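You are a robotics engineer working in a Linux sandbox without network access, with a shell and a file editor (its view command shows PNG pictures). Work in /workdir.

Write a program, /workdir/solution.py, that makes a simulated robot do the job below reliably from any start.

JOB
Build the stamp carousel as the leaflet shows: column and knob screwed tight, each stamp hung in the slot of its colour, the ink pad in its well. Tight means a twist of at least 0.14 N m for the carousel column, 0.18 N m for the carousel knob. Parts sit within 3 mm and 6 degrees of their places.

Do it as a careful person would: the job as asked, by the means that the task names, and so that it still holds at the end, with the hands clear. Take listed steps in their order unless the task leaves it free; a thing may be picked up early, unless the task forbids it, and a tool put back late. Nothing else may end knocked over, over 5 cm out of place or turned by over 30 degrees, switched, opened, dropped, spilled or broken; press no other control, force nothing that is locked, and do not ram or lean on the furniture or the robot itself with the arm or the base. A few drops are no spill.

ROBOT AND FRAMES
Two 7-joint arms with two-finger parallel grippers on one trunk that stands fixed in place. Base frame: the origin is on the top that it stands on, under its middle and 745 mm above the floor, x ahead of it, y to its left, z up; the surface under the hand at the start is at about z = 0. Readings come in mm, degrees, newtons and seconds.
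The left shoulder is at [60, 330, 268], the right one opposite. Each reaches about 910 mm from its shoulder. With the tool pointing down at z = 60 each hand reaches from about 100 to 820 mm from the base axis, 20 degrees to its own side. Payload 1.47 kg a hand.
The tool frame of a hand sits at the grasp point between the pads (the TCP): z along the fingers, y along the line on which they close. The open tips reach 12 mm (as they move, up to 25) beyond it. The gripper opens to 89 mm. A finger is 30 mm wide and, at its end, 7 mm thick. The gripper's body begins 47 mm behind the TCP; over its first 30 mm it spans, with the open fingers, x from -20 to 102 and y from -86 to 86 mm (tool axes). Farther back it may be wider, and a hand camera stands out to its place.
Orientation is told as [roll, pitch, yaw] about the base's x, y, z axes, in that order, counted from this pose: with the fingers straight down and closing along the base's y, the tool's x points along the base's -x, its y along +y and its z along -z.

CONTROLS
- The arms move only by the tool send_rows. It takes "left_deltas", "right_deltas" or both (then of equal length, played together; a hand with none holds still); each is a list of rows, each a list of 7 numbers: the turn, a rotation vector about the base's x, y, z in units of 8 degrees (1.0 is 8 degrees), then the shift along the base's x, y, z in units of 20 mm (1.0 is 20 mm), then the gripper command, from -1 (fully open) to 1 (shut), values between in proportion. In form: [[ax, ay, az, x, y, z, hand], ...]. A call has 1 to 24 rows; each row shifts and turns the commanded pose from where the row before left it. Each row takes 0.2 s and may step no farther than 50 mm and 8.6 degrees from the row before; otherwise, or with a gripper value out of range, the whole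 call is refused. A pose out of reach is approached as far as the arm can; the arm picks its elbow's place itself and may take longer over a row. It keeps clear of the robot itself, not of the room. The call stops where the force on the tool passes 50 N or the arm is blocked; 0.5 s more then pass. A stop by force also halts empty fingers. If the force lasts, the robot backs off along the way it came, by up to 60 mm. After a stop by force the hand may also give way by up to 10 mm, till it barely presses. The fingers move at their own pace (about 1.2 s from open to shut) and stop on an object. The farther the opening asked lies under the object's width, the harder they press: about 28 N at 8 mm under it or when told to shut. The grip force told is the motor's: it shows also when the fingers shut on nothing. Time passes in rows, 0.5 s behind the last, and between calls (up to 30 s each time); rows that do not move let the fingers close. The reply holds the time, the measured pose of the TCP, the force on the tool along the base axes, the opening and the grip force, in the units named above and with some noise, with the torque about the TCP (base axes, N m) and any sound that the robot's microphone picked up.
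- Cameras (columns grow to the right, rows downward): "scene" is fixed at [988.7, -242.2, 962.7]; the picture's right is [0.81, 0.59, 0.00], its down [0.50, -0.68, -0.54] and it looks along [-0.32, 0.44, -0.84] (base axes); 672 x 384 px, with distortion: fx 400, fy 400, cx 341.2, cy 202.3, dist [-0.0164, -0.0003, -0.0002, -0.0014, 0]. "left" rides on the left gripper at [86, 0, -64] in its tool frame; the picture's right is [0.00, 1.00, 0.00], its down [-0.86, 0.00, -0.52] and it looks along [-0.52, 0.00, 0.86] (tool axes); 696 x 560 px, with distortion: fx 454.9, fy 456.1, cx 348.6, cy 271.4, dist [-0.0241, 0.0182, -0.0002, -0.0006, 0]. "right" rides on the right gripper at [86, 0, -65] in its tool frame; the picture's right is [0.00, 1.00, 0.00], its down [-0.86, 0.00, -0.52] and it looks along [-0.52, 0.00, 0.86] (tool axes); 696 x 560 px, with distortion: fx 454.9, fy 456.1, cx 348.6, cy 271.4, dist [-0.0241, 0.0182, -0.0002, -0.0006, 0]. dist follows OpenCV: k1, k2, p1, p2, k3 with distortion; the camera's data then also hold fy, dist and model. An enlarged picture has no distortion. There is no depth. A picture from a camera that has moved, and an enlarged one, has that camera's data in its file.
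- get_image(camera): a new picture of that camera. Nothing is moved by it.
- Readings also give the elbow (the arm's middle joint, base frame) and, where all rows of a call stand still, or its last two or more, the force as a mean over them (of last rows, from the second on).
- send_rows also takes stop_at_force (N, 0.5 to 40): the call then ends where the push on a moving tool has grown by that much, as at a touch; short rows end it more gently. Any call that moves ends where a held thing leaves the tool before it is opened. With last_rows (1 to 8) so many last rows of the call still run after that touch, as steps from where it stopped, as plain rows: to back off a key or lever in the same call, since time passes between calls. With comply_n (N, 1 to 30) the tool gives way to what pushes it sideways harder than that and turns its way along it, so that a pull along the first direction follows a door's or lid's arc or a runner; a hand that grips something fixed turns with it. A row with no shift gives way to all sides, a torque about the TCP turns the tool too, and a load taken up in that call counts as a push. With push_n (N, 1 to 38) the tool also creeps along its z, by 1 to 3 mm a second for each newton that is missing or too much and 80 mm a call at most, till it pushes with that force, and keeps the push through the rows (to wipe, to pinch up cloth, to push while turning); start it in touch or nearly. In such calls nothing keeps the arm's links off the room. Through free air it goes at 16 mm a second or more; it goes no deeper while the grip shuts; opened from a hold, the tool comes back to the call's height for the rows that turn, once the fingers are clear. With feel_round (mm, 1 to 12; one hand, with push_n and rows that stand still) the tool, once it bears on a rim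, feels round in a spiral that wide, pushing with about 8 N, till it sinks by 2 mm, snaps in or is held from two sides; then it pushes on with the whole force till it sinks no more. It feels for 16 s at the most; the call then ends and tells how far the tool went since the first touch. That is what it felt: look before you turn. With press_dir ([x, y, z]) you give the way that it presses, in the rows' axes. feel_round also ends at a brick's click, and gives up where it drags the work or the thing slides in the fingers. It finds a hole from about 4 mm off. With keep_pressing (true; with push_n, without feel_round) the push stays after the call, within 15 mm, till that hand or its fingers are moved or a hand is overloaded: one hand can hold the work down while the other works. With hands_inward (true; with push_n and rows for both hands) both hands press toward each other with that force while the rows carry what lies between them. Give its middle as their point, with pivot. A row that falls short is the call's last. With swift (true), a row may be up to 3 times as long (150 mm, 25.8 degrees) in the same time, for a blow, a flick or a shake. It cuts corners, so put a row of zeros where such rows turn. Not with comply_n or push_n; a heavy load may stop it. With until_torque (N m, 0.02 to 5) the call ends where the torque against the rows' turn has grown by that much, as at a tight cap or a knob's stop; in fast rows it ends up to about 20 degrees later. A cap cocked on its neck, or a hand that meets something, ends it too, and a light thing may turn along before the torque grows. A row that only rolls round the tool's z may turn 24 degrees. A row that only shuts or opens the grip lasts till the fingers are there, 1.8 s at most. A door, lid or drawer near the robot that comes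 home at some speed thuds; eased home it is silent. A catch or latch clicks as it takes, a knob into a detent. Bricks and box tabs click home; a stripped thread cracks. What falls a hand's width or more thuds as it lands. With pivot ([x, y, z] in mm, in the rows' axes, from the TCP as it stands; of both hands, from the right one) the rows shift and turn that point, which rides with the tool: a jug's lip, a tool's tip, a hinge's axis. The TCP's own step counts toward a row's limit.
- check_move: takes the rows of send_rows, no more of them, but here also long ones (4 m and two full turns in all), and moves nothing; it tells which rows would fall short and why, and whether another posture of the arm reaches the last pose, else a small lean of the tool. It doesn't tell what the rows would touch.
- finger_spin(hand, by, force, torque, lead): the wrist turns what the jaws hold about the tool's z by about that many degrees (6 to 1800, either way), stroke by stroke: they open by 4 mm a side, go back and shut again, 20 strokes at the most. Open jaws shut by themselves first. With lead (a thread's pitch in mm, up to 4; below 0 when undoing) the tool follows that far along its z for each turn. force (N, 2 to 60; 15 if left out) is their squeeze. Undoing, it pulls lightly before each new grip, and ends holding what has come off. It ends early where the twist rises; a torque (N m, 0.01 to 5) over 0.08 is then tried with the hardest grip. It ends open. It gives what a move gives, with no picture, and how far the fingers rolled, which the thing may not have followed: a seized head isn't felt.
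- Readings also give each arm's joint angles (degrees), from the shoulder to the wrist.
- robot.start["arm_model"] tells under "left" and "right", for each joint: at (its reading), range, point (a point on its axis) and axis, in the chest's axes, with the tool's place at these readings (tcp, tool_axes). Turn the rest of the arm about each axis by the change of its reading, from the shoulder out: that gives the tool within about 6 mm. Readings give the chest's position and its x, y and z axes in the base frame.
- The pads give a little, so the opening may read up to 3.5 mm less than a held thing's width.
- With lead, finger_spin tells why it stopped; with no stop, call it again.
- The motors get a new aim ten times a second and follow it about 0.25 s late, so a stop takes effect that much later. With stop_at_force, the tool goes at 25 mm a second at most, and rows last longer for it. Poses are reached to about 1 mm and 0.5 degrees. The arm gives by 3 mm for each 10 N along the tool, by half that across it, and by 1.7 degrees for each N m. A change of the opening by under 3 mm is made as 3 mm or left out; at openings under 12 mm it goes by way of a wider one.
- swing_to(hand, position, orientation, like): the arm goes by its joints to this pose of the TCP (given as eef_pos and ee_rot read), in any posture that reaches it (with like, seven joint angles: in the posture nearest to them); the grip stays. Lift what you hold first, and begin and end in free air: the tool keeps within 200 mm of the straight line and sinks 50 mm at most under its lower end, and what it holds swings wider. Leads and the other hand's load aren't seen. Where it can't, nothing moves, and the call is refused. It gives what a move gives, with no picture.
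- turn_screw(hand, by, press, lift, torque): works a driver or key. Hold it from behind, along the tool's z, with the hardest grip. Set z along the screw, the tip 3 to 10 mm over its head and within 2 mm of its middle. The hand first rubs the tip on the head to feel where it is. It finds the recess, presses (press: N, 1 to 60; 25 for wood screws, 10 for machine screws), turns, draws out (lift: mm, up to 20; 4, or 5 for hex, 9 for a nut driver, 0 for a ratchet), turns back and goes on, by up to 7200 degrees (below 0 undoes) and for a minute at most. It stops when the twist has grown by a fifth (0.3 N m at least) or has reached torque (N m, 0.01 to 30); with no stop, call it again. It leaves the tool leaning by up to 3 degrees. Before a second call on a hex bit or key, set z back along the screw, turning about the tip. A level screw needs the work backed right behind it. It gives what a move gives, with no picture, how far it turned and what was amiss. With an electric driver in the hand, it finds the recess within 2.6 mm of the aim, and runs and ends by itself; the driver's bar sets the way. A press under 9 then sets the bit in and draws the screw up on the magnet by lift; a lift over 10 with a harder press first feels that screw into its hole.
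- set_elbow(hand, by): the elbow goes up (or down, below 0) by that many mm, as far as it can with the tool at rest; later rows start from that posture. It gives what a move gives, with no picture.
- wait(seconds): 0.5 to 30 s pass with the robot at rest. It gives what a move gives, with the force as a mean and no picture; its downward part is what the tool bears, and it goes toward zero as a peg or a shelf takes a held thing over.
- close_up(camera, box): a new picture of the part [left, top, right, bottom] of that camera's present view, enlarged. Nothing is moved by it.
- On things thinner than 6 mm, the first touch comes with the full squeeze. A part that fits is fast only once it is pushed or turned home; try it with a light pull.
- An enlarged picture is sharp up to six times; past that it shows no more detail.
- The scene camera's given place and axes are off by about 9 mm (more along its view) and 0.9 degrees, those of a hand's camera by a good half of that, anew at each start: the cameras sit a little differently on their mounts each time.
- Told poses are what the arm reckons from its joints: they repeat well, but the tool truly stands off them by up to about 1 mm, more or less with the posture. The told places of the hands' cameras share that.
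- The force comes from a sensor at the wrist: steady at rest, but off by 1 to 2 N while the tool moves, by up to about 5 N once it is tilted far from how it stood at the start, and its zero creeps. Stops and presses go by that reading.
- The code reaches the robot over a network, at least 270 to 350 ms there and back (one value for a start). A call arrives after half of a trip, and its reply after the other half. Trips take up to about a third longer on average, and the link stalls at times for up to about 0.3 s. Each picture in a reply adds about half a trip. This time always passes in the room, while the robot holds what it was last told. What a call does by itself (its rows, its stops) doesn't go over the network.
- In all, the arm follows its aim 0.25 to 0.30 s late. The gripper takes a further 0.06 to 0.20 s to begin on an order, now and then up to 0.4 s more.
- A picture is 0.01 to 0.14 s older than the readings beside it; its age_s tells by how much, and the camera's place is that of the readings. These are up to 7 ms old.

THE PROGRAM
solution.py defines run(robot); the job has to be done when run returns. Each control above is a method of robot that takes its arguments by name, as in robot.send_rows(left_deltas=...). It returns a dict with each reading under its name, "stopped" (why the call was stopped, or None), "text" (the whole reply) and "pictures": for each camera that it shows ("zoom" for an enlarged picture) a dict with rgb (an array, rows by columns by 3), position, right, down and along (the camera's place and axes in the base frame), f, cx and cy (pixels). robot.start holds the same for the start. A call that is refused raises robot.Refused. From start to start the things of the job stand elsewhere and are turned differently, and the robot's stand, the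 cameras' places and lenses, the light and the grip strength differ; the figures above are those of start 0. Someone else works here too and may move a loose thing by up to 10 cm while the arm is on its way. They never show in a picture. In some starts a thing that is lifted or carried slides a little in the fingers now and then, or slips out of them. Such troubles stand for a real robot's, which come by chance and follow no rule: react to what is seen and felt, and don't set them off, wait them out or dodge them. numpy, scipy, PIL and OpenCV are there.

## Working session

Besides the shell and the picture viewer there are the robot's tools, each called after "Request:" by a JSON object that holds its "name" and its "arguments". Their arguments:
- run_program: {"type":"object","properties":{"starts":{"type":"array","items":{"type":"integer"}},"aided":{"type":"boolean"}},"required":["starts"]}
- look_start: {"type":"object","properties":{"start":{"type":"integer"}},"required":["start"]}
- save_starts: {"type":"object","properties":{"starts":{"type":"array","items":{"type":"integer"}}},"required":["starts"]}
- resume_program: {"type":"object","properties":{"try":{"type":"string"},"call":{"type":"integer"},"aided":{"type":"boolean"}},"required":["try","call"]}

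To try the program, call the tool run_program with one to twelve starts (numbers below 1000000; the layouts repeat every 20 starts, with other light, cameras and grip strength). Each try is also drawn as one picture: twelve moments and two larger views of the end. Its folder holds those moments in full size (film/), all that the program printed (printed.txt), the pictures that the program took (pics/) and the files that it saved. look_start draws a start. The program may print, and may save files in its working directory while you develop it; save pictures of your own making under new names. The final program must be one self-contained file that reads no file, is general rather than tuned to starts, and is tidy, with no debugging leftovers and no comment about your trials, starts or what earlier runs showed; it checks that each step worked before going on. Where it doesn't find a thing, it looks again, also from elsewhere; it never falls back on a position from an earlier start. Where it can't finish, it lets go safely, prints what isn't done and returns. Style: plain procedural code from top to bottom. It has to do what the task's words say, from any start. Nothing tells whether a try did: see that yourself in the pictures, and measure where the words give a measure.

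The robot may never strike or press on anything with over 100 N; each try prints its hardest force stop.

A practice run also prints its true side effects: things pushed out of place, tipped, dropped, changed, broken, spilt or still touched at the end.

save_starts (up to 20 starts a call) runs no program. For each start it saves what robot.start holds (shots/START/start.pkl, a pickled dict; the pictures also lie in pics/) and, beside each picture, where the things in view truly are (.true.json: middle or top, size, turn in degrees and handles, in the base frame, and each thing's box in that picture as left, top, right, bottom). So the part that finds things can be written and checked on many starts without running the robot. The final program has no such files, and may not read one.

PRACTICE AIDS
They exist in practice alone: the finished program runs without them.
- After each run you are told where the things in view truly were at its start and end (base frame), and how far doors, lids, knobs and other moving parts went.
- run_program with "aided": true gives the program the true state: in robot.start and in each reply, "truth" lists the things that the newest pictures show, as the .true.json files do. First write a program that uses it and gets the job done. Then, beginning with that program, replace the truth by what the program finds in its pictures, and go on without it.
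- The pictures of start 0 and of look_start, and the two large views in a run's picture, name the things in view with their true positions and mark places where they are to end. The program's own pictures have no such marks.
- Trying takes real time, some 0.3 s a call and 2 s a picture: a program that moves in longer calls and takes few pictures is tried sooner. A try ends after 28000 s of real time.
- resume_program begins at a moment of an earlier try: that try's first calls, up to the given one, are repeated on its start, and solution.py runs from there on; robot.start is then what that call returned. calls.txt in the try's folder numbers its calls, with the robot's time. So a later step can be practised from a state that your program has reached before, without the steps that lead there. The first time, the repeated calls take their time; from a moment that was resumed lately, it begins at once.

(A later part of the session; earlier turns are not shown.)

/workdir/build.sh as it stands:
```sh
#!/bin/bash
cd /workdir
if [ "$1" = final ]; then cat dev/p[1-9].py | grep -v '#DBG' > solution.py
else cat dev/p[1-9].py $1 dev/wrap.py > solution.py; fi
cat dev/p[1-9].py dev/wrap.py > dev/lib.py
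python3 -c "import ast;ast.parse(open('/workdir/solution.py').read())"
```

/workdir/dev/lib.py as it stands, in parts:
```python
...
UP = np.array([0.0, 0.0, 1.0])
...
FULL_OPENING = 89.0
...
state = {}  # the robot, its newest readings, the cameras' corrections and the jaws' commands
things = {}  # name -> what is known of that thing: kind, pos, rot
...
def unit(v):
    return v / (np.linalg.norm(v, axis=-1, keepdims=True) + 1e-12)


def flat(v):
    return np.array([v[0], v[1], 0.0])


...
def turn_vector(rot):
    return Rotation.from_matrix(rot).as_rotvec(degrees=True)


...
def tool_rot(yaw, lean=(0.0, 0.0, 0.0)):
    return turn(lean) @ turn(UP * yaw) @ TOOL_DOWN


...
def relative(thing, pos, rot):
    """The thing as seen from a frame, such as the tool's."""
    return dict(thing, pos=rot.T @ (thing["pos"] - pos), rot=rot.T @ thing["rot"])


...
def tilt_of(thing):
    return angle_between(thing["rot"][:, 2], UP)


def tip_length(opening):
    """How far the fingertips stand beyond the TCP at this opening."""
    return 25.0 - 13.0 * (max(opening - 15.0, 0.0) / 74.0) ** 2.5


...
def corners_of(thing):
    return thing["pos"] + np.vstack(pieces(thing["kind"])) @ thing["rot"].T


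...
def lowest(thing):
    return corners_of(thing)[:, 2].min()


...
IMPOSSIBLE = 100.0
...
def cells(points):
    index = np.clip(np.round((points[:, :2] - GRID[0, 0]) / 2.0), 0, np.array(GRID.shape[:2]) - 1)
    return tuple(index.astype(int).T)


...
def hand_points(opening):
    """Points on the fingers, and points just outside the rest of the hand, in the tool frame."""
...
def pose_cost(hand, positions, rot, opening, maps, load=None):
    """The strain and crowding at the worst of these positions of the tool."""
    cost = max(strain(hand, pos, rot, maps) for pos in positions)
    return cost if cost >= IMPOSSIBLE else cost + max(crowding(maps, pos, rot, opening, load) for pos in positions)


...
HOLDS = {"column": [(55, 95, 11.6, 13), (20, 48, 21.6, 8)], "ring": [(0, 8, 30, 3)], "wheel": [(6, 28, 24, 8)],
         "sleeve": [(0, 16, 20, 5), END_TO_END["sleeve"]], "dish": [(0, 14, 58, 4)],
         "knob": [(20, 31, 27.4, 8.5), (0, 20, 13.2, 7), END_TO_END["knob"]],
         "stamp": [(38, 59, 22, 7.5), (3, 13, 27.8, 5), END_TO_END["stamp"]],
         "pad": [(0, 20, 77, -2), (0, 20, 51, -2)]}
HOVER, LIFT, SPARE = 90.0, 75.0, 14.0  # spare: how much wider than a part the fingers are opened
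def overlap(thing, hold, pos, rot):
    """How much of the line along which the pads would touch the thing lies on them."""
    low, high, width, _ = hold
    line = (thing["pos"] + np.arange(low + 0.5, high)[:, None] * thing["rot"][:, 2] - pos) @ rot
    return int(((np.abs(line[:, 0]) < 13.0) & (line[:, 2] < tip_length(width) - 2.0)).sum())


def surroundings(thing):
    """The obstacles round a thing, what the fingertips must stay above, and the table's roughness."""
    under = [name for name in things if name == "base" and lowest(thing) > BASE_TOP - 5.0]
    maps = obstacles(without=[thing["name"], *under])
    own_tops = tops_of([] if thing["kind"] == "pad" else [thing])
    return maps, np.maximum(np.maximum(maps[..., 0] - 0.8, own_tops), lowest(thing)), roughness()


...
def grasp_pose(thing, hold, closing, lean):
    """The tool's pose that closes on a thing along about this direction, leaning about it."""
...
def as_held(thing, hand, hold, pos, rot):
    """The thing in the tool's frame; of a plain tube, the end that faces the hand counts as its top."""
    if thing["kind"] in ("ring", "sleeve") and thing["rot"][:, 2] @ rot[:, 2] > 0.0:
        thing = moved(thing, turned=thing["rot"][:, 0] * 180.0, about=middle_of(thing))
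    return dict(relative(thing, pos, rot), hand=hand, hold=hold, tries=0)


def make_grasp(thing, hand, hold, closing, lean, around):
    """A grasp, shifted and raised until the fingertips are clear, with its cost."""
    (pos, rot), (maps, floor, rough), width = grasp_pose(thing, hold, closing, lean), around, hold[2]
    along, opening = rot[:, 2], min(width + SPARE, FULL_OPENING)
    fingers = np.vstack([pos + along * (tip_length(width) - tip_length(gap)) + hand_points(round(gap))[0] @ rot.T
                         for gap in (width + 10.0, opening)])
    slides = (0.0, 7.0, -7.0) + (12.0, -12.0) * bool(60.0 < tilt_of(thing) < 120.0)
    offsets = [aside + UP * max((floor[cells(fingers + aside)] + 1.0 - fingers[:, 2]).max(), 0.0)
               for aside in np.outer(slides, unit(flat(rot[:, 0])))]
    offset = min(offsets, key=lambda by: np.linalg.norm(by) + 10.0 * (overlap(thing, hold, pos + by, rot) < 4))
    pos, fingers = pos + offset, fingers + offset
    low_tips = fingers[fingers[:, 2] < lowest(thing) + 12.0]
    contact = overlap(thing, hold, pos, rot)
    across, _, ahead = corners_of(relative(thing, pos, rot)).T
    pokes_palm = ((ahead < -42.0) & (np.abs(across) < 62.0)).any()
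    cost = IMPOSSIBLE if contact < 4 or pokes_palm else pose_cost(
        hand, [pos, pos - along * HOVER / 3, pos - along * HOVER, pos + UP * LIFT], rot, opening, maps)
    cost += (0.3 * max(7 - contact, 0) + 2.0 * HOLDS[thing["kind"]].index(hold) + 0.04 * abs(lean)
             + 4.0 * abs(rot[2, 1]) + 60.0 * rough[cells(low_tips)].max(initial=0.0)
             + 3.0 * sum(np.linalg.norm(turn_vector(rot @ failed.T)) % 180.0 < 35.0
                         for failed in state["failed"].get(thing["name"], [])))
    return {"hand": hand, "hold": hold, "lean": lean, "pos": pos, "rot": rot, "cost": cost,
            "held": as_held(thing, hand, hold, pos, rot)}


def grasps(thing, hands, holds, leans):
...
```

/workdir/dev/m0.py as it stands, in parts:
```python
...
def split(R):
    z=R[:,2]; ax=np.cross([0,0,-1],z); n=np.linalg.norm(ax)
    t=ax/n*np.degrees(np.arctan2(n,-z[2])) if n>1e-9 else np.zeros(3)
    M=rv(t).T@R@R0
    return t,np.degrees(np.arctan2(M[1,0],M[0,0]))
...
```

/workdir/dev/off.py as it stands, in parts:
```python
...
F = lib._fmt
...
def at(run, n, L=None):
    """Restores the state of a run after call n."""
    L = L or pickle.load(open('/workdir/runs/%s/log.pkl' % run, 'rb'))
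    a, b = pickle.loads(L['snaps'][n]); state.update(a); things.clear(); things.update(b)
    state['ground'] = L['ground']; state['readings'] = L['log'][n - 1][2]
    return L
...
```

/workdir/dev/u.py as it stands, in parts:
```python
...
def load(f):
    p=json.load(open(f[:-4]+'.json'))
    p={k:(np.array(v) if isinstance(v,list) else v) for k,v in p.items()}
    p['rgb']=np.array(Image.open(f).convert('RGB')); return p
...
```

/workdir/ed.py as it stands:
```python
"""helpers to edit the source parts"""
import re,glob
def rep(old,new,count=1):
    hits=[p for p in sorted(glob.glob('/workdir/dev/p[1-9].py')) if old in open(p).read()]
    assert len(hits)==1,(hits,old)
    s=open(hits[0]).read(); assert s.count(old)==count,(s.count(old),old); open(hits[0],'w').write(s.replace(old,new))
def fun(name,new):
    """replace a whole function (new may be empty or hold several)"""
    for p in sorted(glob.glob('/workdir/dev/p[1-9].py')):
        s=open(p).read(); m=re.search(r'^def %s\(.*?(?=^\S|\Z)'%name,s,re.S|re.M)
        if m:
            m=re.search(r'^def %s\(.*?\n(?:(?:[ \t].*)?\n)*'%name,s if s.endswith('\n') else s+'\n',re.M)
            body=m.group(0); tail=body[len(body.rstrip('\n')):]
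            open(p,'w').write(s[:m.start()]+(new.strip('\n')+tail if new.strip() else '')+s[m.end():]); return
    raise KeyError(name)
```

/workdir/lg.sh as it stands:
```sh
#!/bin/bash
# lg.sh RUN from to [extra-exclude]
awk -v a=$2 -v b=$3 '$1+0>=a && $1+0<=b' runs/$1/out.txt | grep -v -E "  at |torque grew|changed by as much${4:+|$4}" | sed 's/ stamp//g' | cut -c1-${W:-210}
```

View /workdir/v/a.png

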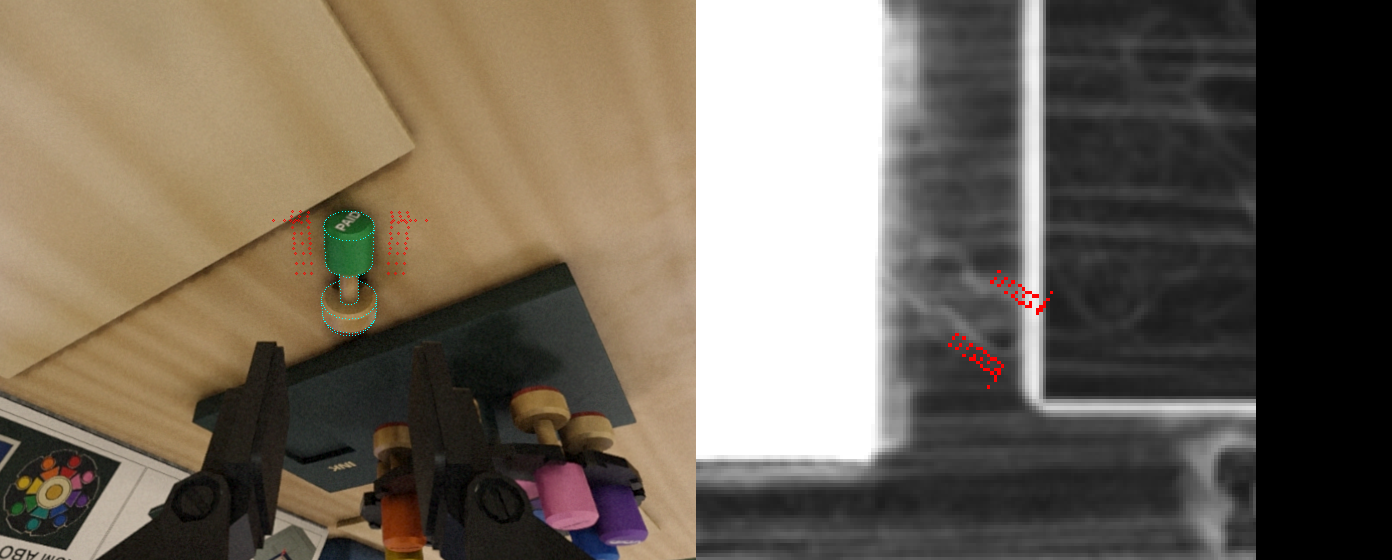

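```bash
cd /workdir && cat > /tmp/e.py <<'E'
import sys; sys.path.insert(0, '/workdir')
from ed import *
rep('''    slides = (0.0, 7.0, -7.0) + (12.0, -12.0) * bool(60.0 < tilt_of(thing) < 120.0)
    offsets = [aside + UP * max((floor[cells(fingers + aside)] + 1.0 - fingers[:, 2]).max(), 0.0)
               for aside in np.outer(slides, unit(flat(rot[:, 0])))]
    offset = min(offsets, key=lambda by: np.linalg.norm(by) + 10.0 * (overlap(thing, hold, pos + by, rot) < 4))
''', '''    lying, tips = bool(60.0 < tilt_of(thing) < 120.0), fingers[fingers[:, 2] < fingers[:, 2].min() + 7.0]
    offsets = [aside + UP * max((floor[cells(fingers + aside)] + 1.0 - fingers[:, 2]).max(), 0.0)
               for aside in np.outer((0.0, 7.0, -7.0) + (12.0, -12.0) * lying, unit(flat(rot[:, 0])))]
    offset = min(offsets, key=lambda by: np.linalg.norm(by) + 5000.0 * lying * rough[cells(tips + by)].mean()
                 + IMPOSSIBLE * (overlap(thing, hold, pos + by, rot) < 4))
''')
E
cp dev/lib.py dev/lib_old.py; python3 /tmp/e.py && ./build.sh && cd dev && cat > t64.py <<'E'
"""grasp at every logged approach: old against new make_grasp"""
from off import *
import lib_old, re
lib_old.state = state; lib_old.things = things
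for d in sorted(glob.glob('/workdir/runs/0[34]*_start*')):
    if int(d.split('/')[-1][:3]) < 36 or not os.path.exists(d + '/log.pkl'): continue
    L = pickle.load(open(d + '/log.pkl', 'rb')); plan = seen = None
    for l in open(d + '/out.txt'):
        m = re.match(r'(\d+) \S+ plan (.*?) (direct|relay) (\w+) \[(.*?)\] (-?\d+) \S+ \[.*?\] \[(\S+) \[(.*?)\]\]', l)
        if m: plan = m
        if ' seen <' in l: seen = int(l.split()[0])
        if (' gripped ' in l or ' missed ' in l) and plan:
            at(None, seen, L); th = things[plan[2]]; hold = min(HOLDS[th['kind']], key=lambda h: np.abs(np.array(h) - np.array(plan[5].split(), float)).sum())
            rot = tool_rot(float(plan[7]), np.array(plan[8].split(), float)); a = surroundings(th)
            g0, g1 = (f(th, plan[4], hold, rot[:, 1], int(plan[6]), a) for f in (lib_old.make_grasp, make_grasp))
            if np.linalg.norm(g0['pos'] - g1['pos']) > 0.5 or ' missed ' in l:
                print(d[-12:], l.strip()[:40], F(th), plan[6], hold[2], F(g1['pos'] - g0['pos']), '%.1f %.1f' % (g0['cost'], g1['cost']), overlap(th, hold, g0['pos'], g0['rot']), overlap(th, hold, g1['pos'], g1['rot']))
E
python3 t64.py
```

```text
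036_start505 492 1064s gripped yellow stamp 0.00 21.6 <yellow stamp [625.7 549.5 23.0] t94.0>120 y-97.8> 45 22 [-3.5 6.1 0.0] 3.4 3.8 13 6
036_start505 509 1101s gripped yellow stamp 0.00 21.6 <yellow stamp [625.7 550.7 23.0] t94.0>120 y3.7> 45 22 [-3.5 6.1 0.0] 3.4 3.8 13 6
036_start508 435 948s gripped purple stamp 0.00 21.50 <purple stamp [701.7 505.0 15.0] t94.0>-6 y-124.8> 15 22 [11.9 -1.2 0.0] 3.3 3.8 21 12
036_start512 421 896s gripped yellow stamp 0.00 21.60 <yellow stamp [458.9 696.8 15.0] t94.0>90 y-139.2> 0 22 [0.0 12.0 0.0] 2.0 2.0 21 12
036_start514 461 1024s gripped orange stamp 0.00 21.4 <orange stamp [648.9 707.0 15.1] t94.0>86 y-76.9> -25 22 [0.8 12.0 0.0] 4.9 102.3 17 11
036_start514 494 1103s gripped orange stamp 0.00 21.4 <orange stamp [647.7 517.0 23.0] t94.0>141 y-84.1> 45 22 [-5.4 4.5 0.0] 3.3 3.6 13 6
039_start704 471 1094s gripped blue stamp 0.00 21.60  <blue stamp [530.2 605.2 23.1] t94.0>-59 y121.5> 45 22 [3.6 -6.0 0.0] 3.6 4.1 13 6
039_start704 484 1130s gripped blue stamp 0.00 21.60  <blue stamp [535.9 597.6 23.1] t94.0>-60 y117.6> 45 22 [3.5 -6.1 0.0] 3.7 4.0 13 6
039_start714 447 1018s gripped orange stamp 0.00 21.6 <orange stamp [649.6 708.1 15.1] t94.0>86 y-66.9> -25 22 [-0.5 -7.0 0.0] 5.0 4.8 17 11
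042_start808 423 978s gripped pink stamp 0.00 21.80 2 <pink stamp [429.3 664.5 23.0] t94.0>-61 y57.0> 45 22 [-3.4 6.1 0.0] 3.4 3.4 13 16
042_start810 370 877s gripped orange stamp 0.00 22.10 <orange stamp [577.3 375.1 14.4] t85.0>91 y130.9> 35 22 [0.3 -12.0 0.0] 4.2 3.5 20 15
042_start810 631 1461s missed 6.35 False 35.90 <green stamp [615.3 371.0 15.0] t94.0>56 y-66.8> -15 22 [-6.8 -9.9 0.0] 2.3 2.5 21 12
042_start810 644 1490s missed 10.42 False 35.60 <green stamp [615.8 372.7 15.0] t94.0>56 y-59.2> 15 22 [4.0 5.8 0.0] 3.6 3.6 21 17
042_start810 657 1523s missed 12.49 False 35.60 <green stamp [615.2 370.8 15.0] t94.0>56 y-58.6> -15 22 [-6.8 -9.9 0.0] 5.3 5.5 21 12
042_start810 733 1702s missed 13.10 False 35.90 <green stamp [615.7 372.7 15.0] t94.0>56 y-54.0> 15 22 [4.0 5.8 0.0] 6.6 6.6 21 17
042_start810 748 1735s gripped green stamp 8.49 60.10 <green stamp [614.7 372.2 15.0] t94.0>56 y-54.0> 15 59.5 [-10.0 6.6 0.0] 7.7 7.2 10 10
042_start810 780 1826s gripped green stamp 0.00 60.10 <green stamp [539.1 359.3 15.1] t94.0>-7 y166.1> -15 59.5 [0.5 5.0 0.0] 12.2 8.6 10 10
042_start812 427 992s gripped yellow stamp 0.00 21.70 <yellow stamp [458.9 696.2 15.1] t94.0>90 y-77.0> 0 22 [-0.0 12.0 0.0] 1.9 1.8 21 12
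042_start813 488 1155s gripped pink stamp 0.00 27.10  <pink stamp [720.8 630.0 15.1] t94.0>-3 y176.3> 15 27.8 [-12.0 0.6 0.0] 6.5 6.1 10 6
042_start814 432 993s gripped orange stamp 0.00 21.60 <orange stamp [649.6 706.0 15.1] t94.0>86 y-74.5> -25 22 [-0.8 -12.0 0.0] 5.2 4.7 17 7
042_start817 486 1176s gripped green stamp 0.00 21.80 <green stamp [569.9 456.0 24.8] t103.6>-70 y83.7> 0 22 [2.4 -6.6 0.0] 1.7 1.4 21 17
```

```bash
cd /workdir && cat > /tmp/e.py <<'E'
import sys; sys.path.insert(0, '/workdir')
from ed import *
fun('make_grasp', '''def make_grasp(thing, hand, hold, closing, lean, around):
    """A grasp with its cost, shifted and raised until the fingertips are clear; after a miss, also of edges."""
    (pos, rot), (maps, floor, rough), width = grasp_pose(thing, hold, closing, lean), around, hold[2]
    along, opening, misses = rot[:, 2], min(width + SPARE, FULL_OPENING), state["failed"].get(thing["name"], [])
    fingers = np.vstack([pos + along * (tip_length(width) - tip_length(gap)) + hand_points(round(gap))[0] @ rot.T
                         for gap in (width + 10.0, opening)])
    tips = fingers[fingers[:, 2] < fingers[:, 2].min() + 7.0]
    slides = (0.0, 7.0, -7.0) + (12.0, -12.0) * bool(60.0 < tilt_of(thing) < 120.0)
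    offsets = [aside + UP * max((floor[cells(fingers + aside)] + 1.0 - fingers[:, 2]).max(), 0.0)
               for aside in np.outer(slides, unit(flat(rot[:, 0])))]
    offset = min(offsets, key=lambda by: np.linalg.norm(by) + 5000.0 * len(misses) * rough[cells(tips + by)].mean()
                 + IMPOSSIBLE * (overlap(thing, hold, pos + by, rot) < 4))
    pos, fingers = pos + offset, fingers + offset
    low_tips = fingers[fingers[:, 2] < lowest(thing) + 12.0]
    contact = overlap(thing, hold, pos, rot)
    across, _, ahead = corners_of(relative(thing, pos, rot)).T
    pokes_palm = ((ahead < -42.0) & (np.abs(across) < 62.0)).any()
    cost = IMPOSSIBLE if contact < 4 or pokes_palm else pose_cost(
        hand, [pos, pos - along * HOVER / 3, pos - along * HOVER, pos + UP * LIFT], rot, opening, maps)
    cost += (0.3 * max(7 - contact, 0) + 2.0 * HOLDS[thing["kind"]].index(hold) + 0.04 * abs(lean)
             + 4.0 * abs(rot[2, 1]) + 60.0 * rough[cells(low_tips)].max(initial=0.0)
             + 3.0 * sum(np.linalg.norm(turn_vector(rot @ missed.T)) % 180.0 < 35.0 for missed in misses))
    return {"hand": hand, "hold": hold, "lean": lean, "pos": pos, "rot": rot, "cost": cost,
            "held": as_held(thing, hand, hold, pos, rot)}
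''')
E
python3 /tmp/e.py && ./build.sh && cd dev && python3 t64.py; cd ..; W=170 ./lg.sh 042_start814 425 470 "found|slid" | head -30
```

```text
042_start810 631 1461s missed 6.35 False 35.90 <green stamp [615.3 371.0 15.0] t94.0>56 y-66.8> -15 22 [0.0 0.0 0.0] 2.3 2.3 21 21
042_start810 644 1490s missed 10.42 False 35.60 <green stamp [615.8 372.7 15.0] t94.0>56 y-59.2> 15 22 [4.0 5.8 0.0] 3.6 3.6 21 17
042_start810 657 1523s missed 12.49 False 35.60 <green stamp [615.2 370.8 15.0] t94.0>56 y-58.6> -15 22 [-6.8 -9.9 0.0] 5.3 5.5 21 12
042_start810 733 1702s missed 13.10 False 35.90 <green stamp [615.7 372.7 15.0] t94.0>56 y-54.0> 15 22 [6.8 9.9 0.0] 6.6 6.7 21 12
042_start810 748 1735s gripped green stamp 8.49 60.10 <green stamp [614.7 372.2 15.0] t94.0>56 y-54.0> 15 59.5 [-10.0 6.6 0.0] 7.7 7.2 10 10
426 966s in place? <blue [463.6 296.9 43.5] t0.3>125 y138.7> 1.00 0.69 1.57 [0.5 -0.5 1.4] 
426 966s plan orange relay left [38 59 22 7.50] -25 5.25 [651.6 747.7 30.2] [85.89 [24.9 -1.8 0.0]]
429 985s seen <orange [649.6 706.0 15.1] t94.0>86 y-74.5> 0.84 was <orange [648.7 706.6 15.1] t94.0>86 y-74.8> 
432 993s gripped orange 0.00 21.60 28.30
434 996s rest <orange [448.2 -126.8 13.9] t90.0>60 y-30.1> 19.15 [60.00 [25.2 -14.6 0.0]]
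437 1007s held <orange [44.6 0.2 -3.7] t61.1>-180 y-3.0> 0.95 was <orange [44.7 -0.2 -3.9] t60.9>-180 y-3.0> 
439 1012s touch 33.60 <orange [449.2 -127.0 22.3] t90.2>61 y-37.1> [0.6 0.2 0.6]
442 1016s plan orange relay left [38 59 22 7.50] 45 2.89 [479.0 -74.3 38.0] [60.53 [-39.2 22.1 0.0]]
443 1020s    >> set_elbow left hand out of reach, approached as far as the arm can: row 1
446 1024s seen <orange [450.0 -125.5 23.1] t94.0>61 y-98.8> 0.99 was <orange [449.2 -127.0 22.3] t90.2>61 y-37.1> 
449 1033s gripped orange 0.00 21.60 27.30
451 1036s rest <orange [494.0 -122.0 0.0] t0.0>-120 y-121.6> 5.34 [-120.00 [-42.2 24.3 0.0]]
452 1038s    >> set_elbow left hand out of reach, approached as far as the arm can: row 1
455 1046s held <orange [31.9 -0.3 52.5] t129.9>-180 y-177.5> 0.78 was <orange [32.3 -0.2 53.0] t131.3>180 y-177.6> 
457 1054s touch 34.30 <orange [493.6 -121.8 8.5] t0.6>51 y-121.6> [0.0 -0.6 1.2]
460 1058s plan orange direct left [38 59 22 7.50] 0 0.03 [494.0 -121.3 74.5] [105.00 [-0.5 0.4 0.0]]
464 1068s seen <orange [493.6 -123.0 8.0] t0.0>3 y-121.6> 1.11 was <orange [493.6 -121.8 8.5] t0.6>51 y-121.6> 
467 1076s gripped orange 0.00 21.60 27.70
```

Request:
{"name": "run_program", "arguments": {"starts": [800,802,803,806,807,809,815,816,818,819]}}

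```text
start 800: the program ran to its end; ended at 1438 s after 642 calls; force stops 0; side effects: none; picture: runs/043_start800/film.png
truly, at the start (base frame, mm): stamp carousel base middle [540.0, 200.0, 16.0], turned 14.0 degrees; bearing ring middle [590.0, 20.0, 21.0], turned 0.0 degrees; red office stamp middle [514.0, 671.0, 38.0], turned 34.0 degrees; orange office stamp middle [712.0, 521.0, 30.0], turned -7.0 degrees; yellow office stamp middle [437.0, 673.0, 38.0], turned -40.0 degrees; green office stamp middle [708.0, 667.0, 30.0], turned -165.0 degrees; teal office stamp middle [754.0, 565.0, 13.0], turned -73.0 degrees; blue office stamp middle [499.0, 523.0, 38.0], turned -56.0 degrees; purple office stamp middle [580.0, 673.0, 38.0], turned 159.0 degrees; pink office stamp middle [552.0, 542.0, 38.0], turned 40.0 degrees; slotted wheel middle [472.0, -103.0, 22.0], turned 100.0 degrees; spacer sleeve middle [654.0, -38.0, 16.0], turned -65.0 degrees; clip dish middle [610.0, -121.0, 15.0], turned 68.0 degrees; blue ink pad tin middle [417.0, 579.0, 18.0], turned -110.0 degrees; carousel column middle [435.0, 20.0, 67.0], turned 0.0 degrees; carousel knob middle [718.0, -182.0, 16.0], turned 54.0 degrees
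truly, at the end (base frame, mm): stamp carousel base middle [540.0, 200.0, 16.0], turned 13.0 degrees; red office stamp middle [511.0, 133.0, 73.0], turned -58.0 degrees; orange office stamp middle [545.0, 160.0, 73.0], turned -87.0 degrees; yellow office stamp middle [552.0, 204.0, 73.0], turned -55.0 degrees; green office stamp middle [527.0, 239.0, 73.0], turned 24.0 degrees; teal office stamp middle [483.0, 246.0, 73.0], turned -141.0 degrees; blue office stamp middle [448.0, 219.0, 73.0], turned -116.0 degrees; purple office stamp middle [441.0, 176.0, 73.0], turned 143.0 degrees; pink office stamp middle [467.0, 140.0, 73.0], turned 70.0 degrees; slotted wheel middle [497.0, 190.0, 90.0], turned 14.0 degrees; clip dish middle [497.0, 190.0, 128.0], turned 52.0 degrees; blue ink pad tin middle [627.0, 201.0, 22.0], turned -166.0 degrees; carousel knob middle [496.0, 190.0, 141.0], turned -30.0 degrees; stamp board middle [540.0, 555.0, 4.0], turned 90.0 degrees; stamp carousel leaflet middle [263.0, 257.0, 133.0], turned 87.0 degrees; yellow t-shirt middle [229.0, 674.0, 30.0], its own corners (two of the hem, then the upper outer ends) [[247.0, 771.0, 6.0], [305.0, 621.0, 7.0], [265.0, 631.0, 6.0], [185.0, 754.0, 9.0]], the middle of its top edge [222.0, 646.0, 8.0], 22% lying open
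wheel: stopped in row 5 (left hand): the held thing left the tool; the commanded pose is now the measured one
wheel: stopped in row 9 (left hand): the held thing left the tool; the commanded pose is now the measured one
knob: the knob does not come to bear on its seat
The carousel is built.

start 802: the program ran to its end; ended at 1389 s after 616 calls; force stops 0; side effects: none; picture: runs/043_start802/film.png
truly, at the start (base frame, mm): stamp carousel base middle [553.0, 268.0, 16.0], turned 10.0 degrees; bearing ring middle [590.0, 20.0, 21.0], turned 0.0 degrees; red office stamp middle [577.0, 532.0, 38.0], turned -155.0 degrees; orange office stamp middle [705.0, 608.0, 30.0], turned 177.0 degrees; yellow office stamp middle [749.0, 525.0, 13.0], turned -89.0 degrees; green office stamp middle [437.0, 592.0, 38.0], turned -56.0 degrees; teal office stamp middle [451.0, 466.0, 38.0], turned 59.0 degrees; blue office stamp middle [584.0, 483.0, 38.0], turned -172.0 degrees; purple office stamp middle [603.0, 726.0, 13.0], turned -167.0 degrees; pink office stamp middle [711.0, 690.0, 30.0], turned -21.0 degrees; slotted wheel middle [472.0, -103.0, 22.0], turned 100.0 degrees; spacer sleeve middle [587.0, -223.0, 8.0], turned 64.0 degrees; clip dish middle [701.0, -114.0, 13.0], turned -167.0 degrees; blue ink pad tin middle [487.0, 672.0, 18.0], turned 110.0 degrees; carousel column middle [435.0, 20.0, 67.0], turned 0.0 degrees; carousel knob middle [603.0, -101.0, 24.0], turned -169.0 degrees
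truly, at the end (base frame, mm): stamp carousel base middle [553.0, 269.0, 16.0], turned 10.0 degrees; red office stamp middle [519.0, 204.0, 73.0], turned 110.0 degrees; orange office stamp middle [557.0, 227.0, 73.0], turned -93.0 degrees; yellow office stamp middle [566.0, 271.0, 73.0], turned 53.0 degrees; green office stamp middle [542.0, 308.0, 73.0], turned -46.0 degrees; teal office stamp middle [499.0, 318.0, 73.0], turned -37.0 degrees; blue office stamp middle [461.0, 295.0, 73.0], turned 76.0 degrees; purple office stamp middle [452.0, 251.0, 73.0], turned 111.0 degrees; pink office stamp middle [475.0, 215.0, 73.0], turned 1.0 degrees; slotted wheel middle [508.0, 261.0, 90.0], turned 9.0 degrees; clip dish middle [509.0, 262.0, 128.0], turned 18.0 degrees; blue ink pad tin middle [640.0, 263.0, 22.0], turned 10.0 degrees; carousel knob middle [509.0, 261.0, 141.0], turned -150.0 degrees; stamp board middle [540.0, 555.0, 4.0], turned 90.0 degrees; stamp carousel leaflet middle [259.0, 251.0, 133.0], turned 86.0 degrees; yellow t-shirt middle [229.0, 674.0, 30.0], its own corners (two of the hem, then the upper outer ends) [[247.0, 771.0, 6.0], [305.0, 621.0, 7.0], [265.0, 631.0, 6.0], [185.0, 754.0, 9.0]], the middle of its top edge [222.0, 646.0, 8.0], 22% lying open
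orange stamp: the orange stamp is not seen in its place
yellow stamp: stopped in row 7 (left hand): the held thing left the tool; the commanded pose is now the measured one
yellow stamp: the yellow stamp slipped out of the fingers
The carousel is built.

start 803: the program ran to its end; ended at 1340 s after 594 calls; force stops 0; side effects: none; picture: runs/043_start803/film.png
truly, at the start (base frame, mm): stamp carousel base middle [599.0, 270.0, 16.0], turned -81.0 degrees; bearing ring middle [574.0, 25.0, 21.0], turned 6.0 degrees; red office stamp middle [564.0, 706.0, 30.0], turned -142.0 degrees; orange office stamp middle [629.0, 722.0, 13.0], turned 1.0 degrees; yellow office stamp middle [631.0, 627.0, 38.0], turned -118.0 degrees; green office stamp middle [710.0, 658.0, 30.0], turned -120.0 degrees; teal office stamp middle [474.0, 731.0, 13.0], turned -173.0 degrees; blue office stamp middle [521.0, 493.0, 38.0], turned -139.0 degrees; purple office stamp middle [487.0, 595.0, 38.0], turned 119.0 degrees; pink office stamp middle [628.0, 513.0, 38.0], turned -140.0 degrees; slotted wheel middle [482.0, -195.0, 22.0], turned -149.0 degrees; spacer sleeve middle [495.0, 17.0, 16.0], turned 6.0 degrees; clip dish middle [671.0, -143.0, 15.0], turned 101.0 degrees; blue ink pad tin middle [413.0, 587.0, 18.0], turned 173.0 degrees; carousel column middle [420.0, 9.0, 67.0], turned 6.0 degrees; carousel knob middle [678.0, -63.0, 24.0], turned 22.0 degrees
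truly, at the end (base frame, mm): stamp carousel base middle [598.0, 270.0, 16.0], turned -81.0 degrees; red office stamp middle [536.0, 306.0, 73.0], turned -136.0 degrees; orange office stamp middle [558.0, 268.0, 73.0], turned -114.0 degrees; yellow office stamp middle [601.0, 257.0, 73.0], turned 115.0 degrees; green office stamp middle [638.0, 281.0, 73.0], turned 176.0 degrees; teal office stamp middle [649.0, 323.0, 73.0], turned -61.0 degrees; blue office stamp middle [626.0, 361.0, 73.0], turned -100.0 degrees; purple office stamp middle [582.0, 371.0, 73.0], turned 6.0 degrees; pink office stamp middle [545.0, 349.0, 73.0], turned 166.0 degrees; slotted wheel middle [591.0, 315.0, 90.0], turned -81.0 degrees; clip dish middle [591.0, 315.0, 128.0], turned -104.0 degrees; blue ink pad tin middle [593.0, 184.0, 22.0], turned 99.0 degrees; carousel knob middle [591.0, 315.0, 141.0], turned -27.0 degrees; stamp board middle [540.0, 555.0, 4.0], turned 90.0 degrees; stamp carousel leaflet middle [255.0, 254.0, 133.0], turned 90.0 degrees; yellow t-shirt middle [229.0, 674.0, 30.0], its own corners (two of the hem, then the upper outer ends) [[247.0, 771.0, 6.0], [305.0, 621.0, 7.0], [265.0, 631.0, 6.0], [185.0, 754.0, 9.0]], the middle of its top edge [222.0, 646.0, 8.0], 22% lying open
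teal stamp: the teal stamp is not seen in its place
orange stamp: the orange stamp slipped out of the fingers
orange stamp: the orange stamp slipped out of the fingers
The carousel is built.

start 806: the program ran to its end; ended at 1086 s after 492 calls; force stops 0; side effects: none; picture: runs/043_start806/film.png
truly, at the start (base frame, mm): stamp carousel base middle [555.0, 242.0, 16.0], turned -87.0 degrees; bearing ring middle [590.0, 20.0, 21.0], turned 0.0 degrees; red office stamp middle [750.0, 477.0, 13.0], turned 71.0 degrees; orange office stamp middle [696.0, 712.0, 30.0], turned -167.0 degrees; yellow office stamp middle [530.0, 712.0, 30.0], turned 25.0 degrees; green office stamp middle [711.0, 660.0, 30.0], turned -67.0 degrees; teal office stamp middle [505.0, 608.0, 38.0], turned 48.0 degrees; blue office stamp middle [439.0, 532.0, 38.0], turned -62.0 degrees; purple office stamp middle [681.0, 554.0, 38.0], turned -140.0 degrees; pink office stamp middle [556.0, 644.0, 38.0], turned 104.0 degrees; slotted wheel middle [472.0, -103.0, 22.0], turned 100.0 degrees; spacer sleeve middle [634.0, 9.0, 16.0], turned -34.0 degrees; clip dish middle [660.0, -129.0, 15.0], turned 173.0 degrees; blue ink pad tin middle [581.0, 466.0, 18.0], turned -171.0 degrees; carousel column middle [435.0, 20.0, 67.0], turned 0.0 degrees; carousel knob middle [592.0, -59.0, 24.0], turned -94.0 degrees
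truly, at the end (base frame, mm): stamp carousel base middle [554.0, 242.0, 16.0], turned -87.0 degrees; red office stamp middle [495.0, 284.0, 73.0], turned 54.0 degrees; orange office stamp middle [513.0, 244.0, 73.0], turned -167.0 degrees; yellow office stamp middle [554.0, 230.0, 73.0], turned -108.0 degrees; green office stamp middle [596.0, 247.0, 73.0], turned -8.0 degrees; teal office stamp middle [610.0, 289.0, 73.0], turned 21.0 degrees; blue office stamp middle [592.0, 330.0, 73.0], turned -43.0 degrees; purple office stamp middle [550.0, 345.0, 73.0], turned -63.0 degrees; pink office stamp middle [510.0, 326.0, 73.0], turned -14.0 degrees; slotted wheel middle [552.0, 287.0, 90.0], turned -88.0 degrees; clip dish middle [552.0, 287.0, 128.0], turned -99.0 degrees; blue ink pad tin middle [539.0, 156.0, 22.0], turned 93.0 degrees; carousel knob middle [552.0, 287.0, 141.0], turned -91.0 degrees; stamp board middle [540.0, 555.0, 4.0], turned 90.0 degrees; stamp carousel leaflet middle [258.0, 235.0, 133.0], turned 95.0 degrees; yellow t-shirt middle [229.0, 674.0, 30.0], its own corners (two of the hem, then the upper outer ends) [[247.0, 771.0, 6.0], [305.0, 621.0, 7.0], [265.0, 631.0, 6.0], [185.0, 754.0, 9.0]], the middle of its top edge [222.0, 646.0, 8.0], 22% lying open
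The carousel is built.

start 807: the program ran to its end; ended at 1034 s after 462 calls; force stops 0; side effects: none; picture: runs/043_start807/film.png
truly, at the start (base frame, mm): stamp carousel base middle [536.0, 253.0, 16.0], turned -132.0 degrees; bearing ring middle [590.0, 20.0, 21.0], turned 0.0 degrees; red office stamp middle [714.0, 686.0, 30.0], turned -68.0 degrees; orange office stamp middle [710.0, 520.0, 30.0], turned -51.0 degrees; yellow office stamp middle [424.0, 545.0, 38.0], turned 7.0 degrees; green office stamp middle [509.0, 638.0, 38.0], turned -156.0 degrees; teal office stamp middle [628.0, 581.0, 38.0], turned 155.0 degrees; blue office stamp middle [407.0, 626.0, 38.0], turned -115.0 degrees; purple office stamp middle [678.0, 594.0, 38.0], turned 170.0 degrees; pink office stamp middle [602.0, 665.0, 38.0], turned 122.0 degrees; slotted wheel middle [503.0, -153.0, 22.0], turned 175.0 degrees; spacer sleeve middle [710.0, -12.0, 8.0], turned 157.0 degrees; clip dish middle [644.0, -204.0, 12.0], turned -4.0 degrees; blue ink pad tin middle [445.0, 484.0, 18.0], turned -101.0 degrees; carousel column middle [435.0, 20.0, 67.0], turned 0.0 degrees; carousel knob middle [632.0, -74.0, 24.0], turned 0.0 degrees
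truly, at the end (base frame, mm): stamp carousel base middle [536.0, 253.0, 16.0], turned -132.0 degrees; red office stamp middle [524.0, 325.0, 73.0], turned -122.0 degrees; orange office stamp middle [508.0, 284.0, 73.0], turned -65.0 degrees; yellow office stamp middle [528.0, 244.0, 73.0], turned 25.0 degrees; green office stamp middle [569.0, 228.0, 73.0], turned 85.0 degrees; teal office stamp middle [609.0, 247.0, 73.0], turned 83.0 degrees; blue office stamp middle [624.0, 289.0, 73.0], turned -158.0 degrees; purple office stamp middle [605.0, 329.0, 73.0], turned 143.0 degrees; pink office stamp middle [564.0, 345.0, 73.0], turned -177.0 degrees; slotted wheel middle [567.0, 286.0, 90.0], turned -132.0 degrees; clip dish middle [566.0, 286.0, 128.0], turned 131.0 degrees; blue ink pad tin middle [465.0, 203.0, 22.0], turned 49.0 degrees; carousel knob middle [566.0, 287.0, 141.0], turned 4.0 degrees; stamp board middle [542.0, 556.0, 4.0], turned 95.0 degrees; stamp carousel leaflet middle [256.0, 242.0, 133.0], turned 89.0 degrees; yellow t-shirt middle [229.0, 674.0, 30.0], its own corners (two of the hem, then the upper outer ends) [[247.0, 771.0, 6.0], [305.0, 621.0, 7.0], [265.0, 631.0, 6.0], [185.0, 754.0, 9.0]], the middle of its top edge [222.0, 646.0, 8.0], 22% lying open
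The carousel is built.

start 809: the program ran to its end; ended at 1069 s after 483 calls; force stops 0; side effects: none; picture: runs/043_start809/film.png
truly, at the start (base frame, mm): stamp carousel base middle [563.0, 257.0, 16.0], turned 77.0 degrees; bearing ring middle [590.0, 20.0, 21.0], turned 0.0 degrees; red office stamp middle [531.0, 561.0, 38.0], turned 55.0 degrees; orange office stamp middle [492.0, 617.0, 38.0], turned 97.0 degrees; yellow office stamp middle [405.0, 645.0, 38.0], turned 166.0 degrees; green office stamp middle [639.0, 528.0, 38.0], turned 36.0 degrees; teal office stamp middle [694.0, 715.0, 30.0], turned -137.0 degrees; blue office stamp middle [713.0, 605.0, 30.0], turned 144.0 degrees; purple office stamp middle [456.0, 510.0, 38.0], turned 147.0 degrees; pink office stamp middle [393.0, 487.0, 38.0], turned 67.0 degrees; slotted wheel middle [475.0, -174.0, 22.0], turned -156.0 degrees; spacer sleeve middle [557.0, -27.0, 16.0], turned -164.0 degrees; clip dish middle [713.0, -196.0, 11.0], turned 176.0 degrees; blue ink pad tin middle [506.0, 698.0, 15.0], turned 22.0 degrees; carousel column middle [435.0, 20.0, 67.0], turned 0.0 degrees; carousel knob middle [619.0, -91.0, 24.0], turned 21.0 degrees
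truly, at the end (base frame, mm): stamp carousel base middle [563.0, 257.0, 16.0], turned 76.0 degrees; red office stamp middle [609.0, 199.0, 73.0], turned 16.0 degrees; orange office stamp middle [602.0, 243.0, 73.0], turned 98.0 degrees; yellow office stamp middle [566.0, 271.0, 73.0], turned -162.0 degrees; green office stamp middle [523.0, 263.0, 73.0], turned -47.0 degrees; teal office stamp middle [497.0, 227.0, 73.0], turned 178.0 degrees; blue office stamp middle [503.0, 183.0, 73.0], turned 147.0 degrees; purple office stamp middle [539.0, 157.0, 73.0], turned 12.0 degrees; pink office stamp middle [582.0, 164.0, 73.0], turned -22.0 degrees; slotted wheel middle [552.0, 213.0, 90.0], turned 77.0 degrees; clip dish middle [553.0, 214.0, 128.0], turned 112.0 degrees; blue ink pad tin middle [602.0, 335.0, 22.0], turned 77.0 degrees; carousel knob middle [553.0, 213.0, 141.0], turned 38.0 degrees; stamp board middle [540.0, 555.0, 4.0], turned 90.0 degrees; stamp carousel leaflet middle [261.0, 235.0, 133.0], turned 92.0 degrees; yellow t-shirt middle [229.0, 674.0, 30.0], its own corners (two of the hem, then the upper outer ends) [[247.0, 771.0, 6.0], [305.0, 621.0, 7.0], [265.0, 631.0, 6.0], [185.0, 754.0, 9.0]], the middle of its top edge [222.0, 646.0, 8.0], 22% lying open
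sleeve: the fingers did not get hold of the sleeve
red stamp: the red stamp slipped out of the fingers
The carousel is built.

start 815: the program ran to its end; ended at 1070 s after 491 calls; force stops 0; side effects: none; picture: runs/043_start815/film.png
truly, at the start (base frame, mm): stamp carousel base middle [617.0, 227.0, 16.0], turned -112.0 degrees; bearing ring middle [590.0, 20.0, 21.0], turned 0.0 degrees; red office stamp middle [711.0, 617.0, 30.0], turned -121.0 degrees; orange office stamp middle [700.0, 695.0, 30.0], turned -110.0 degrees; yellow office stamp middle [512.0, 663.0, 38.0], turned -145.0 degrees; green office stamp middle [666.0, 468.0, 38.0], turned 110.0 degrees; teal office stamp middle [500.0, 568.0, 38.0], turned -106.0 degrees; blue office stamp middle [585.0, 557.0, 38.0], turned 150.0 degrees; purple office stamp middle [712.0, 560.0, 30.0], turned 38.0 degrees; pink office stamp middle [416.0, 649.0, 38.0], turned 174.0 degrees; slotted wheel middle [489.0, -148.0, 22.0], turned 18.0 degrees; spacer sleeve middle [482.0, -8.0, 16.0], turned 179.0 degrees; clip dish middle [635.0, -120.0, 15.0], turned 79.0 degrees; blue ink pad tin middle [408.0, 580.0, 18.0], turned -92.0 degrees; carousel column middle [435.0, 20.0, 67.0], turned 0.0 degrees; carousel knob middle [714.0, -74.0, 16.0], turned -127.0 degrees
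truly, at the end (base frame, mm): stamp carousel base middle [617.0, 227.0, 16.0], turned -112.0 degrees; red office stamp middle [597.0, 313.0, 73.0], turned 162.0 degrees; orange office stamp middle [576.0, 273.0, 73.0], turned -148.0 degrees; yellow office stamp middle [591.0, 232.0, 73.0], turned -133.0 degrees; green office stamp middle [629.0, 210.0, 73.0], turned 0.0 degrees; teal office stamp middle [672.0, 225.0, 73.0], turned -170.0 degrees; blue office stamp middle [691.0, 265.0, 73.0], turned 116.0 degrees; purple office stamp middle [678.0, 308.0, 73.0], turned 21.0 degrees; pink office stamp middle [639.0, 326.0, 73.0], turned -145.0 degrees; slotted wheel middle [634.0, 269.0, 90.0], turned -139.0 degrees; clip dish middle [633.0, 268.0, 128.0], turned 88.0 degrees; blue ink pad tin middle [567.0, 156.0, 22.0], turned -112.0 degrees; carousel knob middle [634.0, 269.0, 141.0], turned -16.0 degrees; stamp board middle [540.0, 555.0, 4.0], turned 90.0 degrees; stamp carousel leaflet middle [254.0, 238.0, 133.0], turned 86.0 degrees; yellow t-shirt middle [229.0, 674.0, 30.0], its own corners (two of the hem, then the upper outer ends) [[247.0, 771.0, 6.0], [305.0, 621.0, 7.0], [265.0, 631.0, 6.0], [185.0, 754.0, 9.0]], the middle of its top edge [222.0, 646.0, 8.0], 22% lying open
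The carousel is built.

start 816: the program ran to its end; ended at 1583 s after 708 calls; force stops 0; side effects: none; picture: runs/043_start816/film.png
truly, at the start (base frame, mm): stamp carousel base middle [569.0, 228.0, 16.0], turned -156.0 degrees; bearing ring middle [590.0, 20.0, 21.0], turned 0.0 degrees; red office stamp middle [587.0, 512.0, 38.0], turned -170.0 degrees; orange office stamp middle [747.0, 530.0, 13.0], turned 105.0 degrees; yellow office stamp middle [642.0, 627.0, 38.0], turned -148.0 degrees; green office stamp middle [737.0, 465.0, 13.0], turned -55.0 degrees; teal office stamp middle [658.0, 714.0, 30.0], turned 115.0 degrees; blue office stamp middle [426.0, 517.0, 38.0], turned -112.0 degrees; purple office stamp middle [706.0, 583.0, 30.0], turned -168.0 degrees; pink office stamp middle [750.0, 647.0, 13.0], turned -104.0 degrees; slotted wheel middle [472.0, -103.0, 22.0], turned 100.0 degrees; spacer sleeve middle [475.0, 15.0, 16.0], turned -96.0 degrees; clip dish middle [618.0, -201.0, 12.0], turned 44.0 degrees; blue ink pad tin middle [487.0, 695.0, 15.0], turned 154.0 degrees; carousel column middle [435.0, 20.0, 67.0], turned 0.0 degrees; carousel knob middle [680.0, -57.0, 24.0], turned 173.0 degrees
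truly, at the end (base frame, mm): stamp carousel base middle [569.0, 228.0, 16.0], turned -156.0 degrees; red office stamp middle [585.0, 299.0, 73.0], turned 55.0 degrees; orange office stamp middle [554.0, 265.0, 73.0], turned -145.0 degrees; yellow office stamp middle [558.0, 220.0, 73.0], turned 131.0 degrees; green office stamp middle [591.0, 193.0, 73.0], turned 8.0 degrees; teal office stamp middle [636.0, 194.0, 73.0], turned -163.0 degrees; blue office stamp middle [665.0, 228.0, 73.0], turned -161.0 degrees; purple office stamp middle [661.0, 271.0, 73.0], turned -156.0 degrees; pink office stamp middle [628.0, 302.0, 73.0], turned 149.0 degrees; slotted wheel middle [610.0, 247.0, 90.0], turned -154.0 degrees; clip dish middle [610.0, 247.0, 128.0], turned 51.0 degrees; blue ink pad tin middle [484.0, 212.0, 22.0], turned 24.0 degrees; carousel knob middle [610.0, 247.0, 141.0], turned 161.0 degrees; stamp board middle [540.0, 555.0, 4.0], turned 90.0 degrees; stamp carousel leaflet middle [266.0, 245.0, 133.0], turned 90.0 degrees; yellow t-shirt middle [229.0, 674.0, 30.0], its own corners (two of the hem, then the upper outer ends) [[247.0, 771.0, 6.0], [305.0, 621.0, 7.0], [265.0, 631.0, 6.0], [185.0, 754.0, 9.0]], the middle of its top edge [222.0, 646.0, 8.0], 22% lying open
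red stamp: stopped in row 10 (left hand): the held thing left the tool; the commanded pose is now the measured one
red stamp: stopped in row 16 (left hand): the held thing left the tool; the commanded pose is now the measured one
orange stamp: stopped in row 16 (left hand): the held thing left the tool; the commanded pose is now the measured one
orange stamp: the orange stamp slipped out of the fingers
orange stamp: the fingers did not get hold of the orange stamp
orange stamp: the orange stamp slipped out of the fingers
orange stamp: the orange stamp is not seen in its place
The carousel is built.

start 818: the program ran to its end; ended at 1161 s after 528 calls; force stops 0; side effects: none; picture: runs/043_start818/film.png
truly, at the start (base frame, mm): stamp carousel base middle [558.0, 241.0, 16.0], turned 158.0 degrees; bearing ring middle [590.0, 20.0, 21.0], turned 0.0 degrees; red office stamp middle [549.0, 619.0, 38.0], turned 54.0 degrees; orange office stamp middle [474.0, 671.0, 38.0], turned 124.0 degrees; yellow office stamp middle [748.0, 467.0, 13.0], turned -89.0 degrees; green office stamp middle [559.0, 492.0, 38.0], turned 152.0 degrees; teal office stamp middle [643.0, 544.0, 38.0], turned -122.0 degrees; blue office stamp middle [451.0, 490.0, 38.0], turned -87.0 degrees; purple office stamp middle [711.0, 613.0, 30.0], turned 180.0 degrees; pink office stamp middle [563.0, 692.0, 30.0], turned 5.0 degrees; slotted wheel middle [480.0, -170.0, 22.0], turned 92.0 degrees; spacer sleeve middle [548.0, 17.0, 16.0], turned -3.0 degrees; clip dish middle [615.0, -113.0, 15.0], turned -80.0 degrees; blue ink pad tin middle [402.0, 612.0, 18.0], turned -8.0 degrees; carousel column middle [435.0, 20.0, 67.0], turned 0.0 degrees; carousel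 knob middle [678.0, -46.0, 24.0], turned -114.0 degrees
truly, at the end (base frame, mm): stamp carousel base middle [558.0, 241.0, 16.0], turned 158.0 degrees; red office stamp middle [622.0, 278.0, 73.0], turned 78.0 degrees; orange office stamp middle [578.0, 277.0, 73.0], turned 42.0 degrees; yellow office stamp middle [546.0, 245.0, 73.0], turned 142.0 degrees; green office stamp middle [548.0, 202.0, 73.0], turned 159.0 degrees; teal office stamp middle [580.0, 172.0, 73.0], turned -70.0 degrees; blue office stamp middle [624.0, 172.0, 73.0], turned -170.0 degrees; purple office stamp middle [655.0, 204.0, 73.0], turned 128.0 degrees; pink office stamp middle [655.0, 248.0, 73.0], turned -3.0 degrees; slotted wheel middle [601.0, 225.0, 90.0], turned 159.0 degrees; clip dish middle [600.0, 225.0, 128.0], turned -60.0 degrees; blue ink pad tin middle [487.0, 291.0, 22.0], turned 158.0 degrees; carousel knob middle [600.0, 225.0, 141.0], turned -67.0 degrees; stamp board middle [540.0, 555.0, 4.0], turned 90.0 degrees; stamp carousel leaflet middle [260.0, 245.0, 133.0], turned 90.0 degrees; yellow t-shirt middle [229.0, 674.0, 30.0], its own corners (two of the hem, then the upper outer ends) [[247.0, 771.0, 6.0], [305.0, 621.0, 7.0], [265.0, 631.0, 6.0], [185.0, 754.0, 9.0]], the middle of its top edge [222.0, 646.0, 8.0], 22% lying open
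The carousel is built.

start 819: the program ran to its end; ended at 1051 s after 486 calls; force stops 0; side effects: none; picture: runs/043_start819/film.png
truly, at the start (base frame, mm): stamp carousel base middle [559.0, 245.0, 16.0], turned -142.0 degrees; bearing ring middle [590.0, 20.0, 21.0], turned 0.0 degrees; red office stamp middle [709.0, 620.0, 30.0], turned 74.0 degrees; orange office stamp middle [715.0, 674.0, 30.0], turned -2.0 degrees; yellow office stamp middle [426.0, 562.0, 38.0], turned 68.0 degrees; green office stamp middle [456.0, 652.0, 38.0], turned 167.0 degrees; teal office stamp middle [556.0, 708.0, 30.0], turned -138.0 degrees; blue office stamp middle [575.0, 576.0, 38.0], turned 133.0 degrees; purple office stamp middle [662.0, 528.0, 38.0], turned 142.0 degrees; pink office stamp middle [714.0, 470.0, 30.0], turned 48.0 degrees; slotted wheel middle [481.0, -174.0, 22.0], turned 80.0 degrees; spacer sleeve middle [510.0, 20.0, 16.0], turned 0.0 degrees; clip dish middle [657.0, -111.0, 15.0], turned -5.0 degrees; blue ink pad tin middle [433.0, 474.0, 18.0], turned -149.0 degrees; carousel column middle [435.0, 20.0, 67.0], turned 0.0 degrees; carousel knob middle [688.0, -47.0, 24.0], turned -178.0 degrees
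truly, at the end (base frame, mm): stamp carousel base middle [559.0, 245.0, 16.0], turned -142.0 degrees; red office stamp middle [561.0, 319.0, 73.0], turned -40.0 degrees; orange office stamp middle [538.0, 281.0, 73.0], turned -42.0 degrees; yellow office stamp middle [548.0, 238.0, 73.0], turned 74.0 degrees; green office stamp middle [587.0, 215.0, 73.0], turned 23.0 degrees; teal office stamp middle [629.0, 227.0, 73.0], turned 137.0 degrees; blue office stamp middle [653.0, 263.0, 73.0], turned 95.0 degrees; purple office stamp middle [642.0, 306.0, 73.0], turned -166.0 degrees; pink office stamp middle [604.0, 329.0, 73.0], turned 115.0 degrees; slotted wheel middle [595.0, 272.0, 90.0], turned -144.0 degrees; clip dish middle [595.0, 273.0, 128.0], turned 68.0 degrees; blue ink pad tin middle [481.0, 209.0, 22.0], turned 37.0 degrees; carousel knob middle [595.0, 272.0, 141.0], turned -169.0 degrees; stamp board middle [533.0, 546.0, 4.0], turned 92.0 degrees; stamp carousel leaflet middle [262.0, 241.0, 133.0], turned 90.0 degrees; yellow t-shirt middle [229.0, 674.0, 30.0], its own corners (two of the hem, then the upper outer ends) [[247.0, 771.0, 6.0], [305.0, 621.0, 7.0], [265.0, 631.0, 6.0], [185.0, 754.0, 9.0]], the middle of its top edge [222.0, 646.0, 8.0], 22% lying open
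The carousel is built.
```

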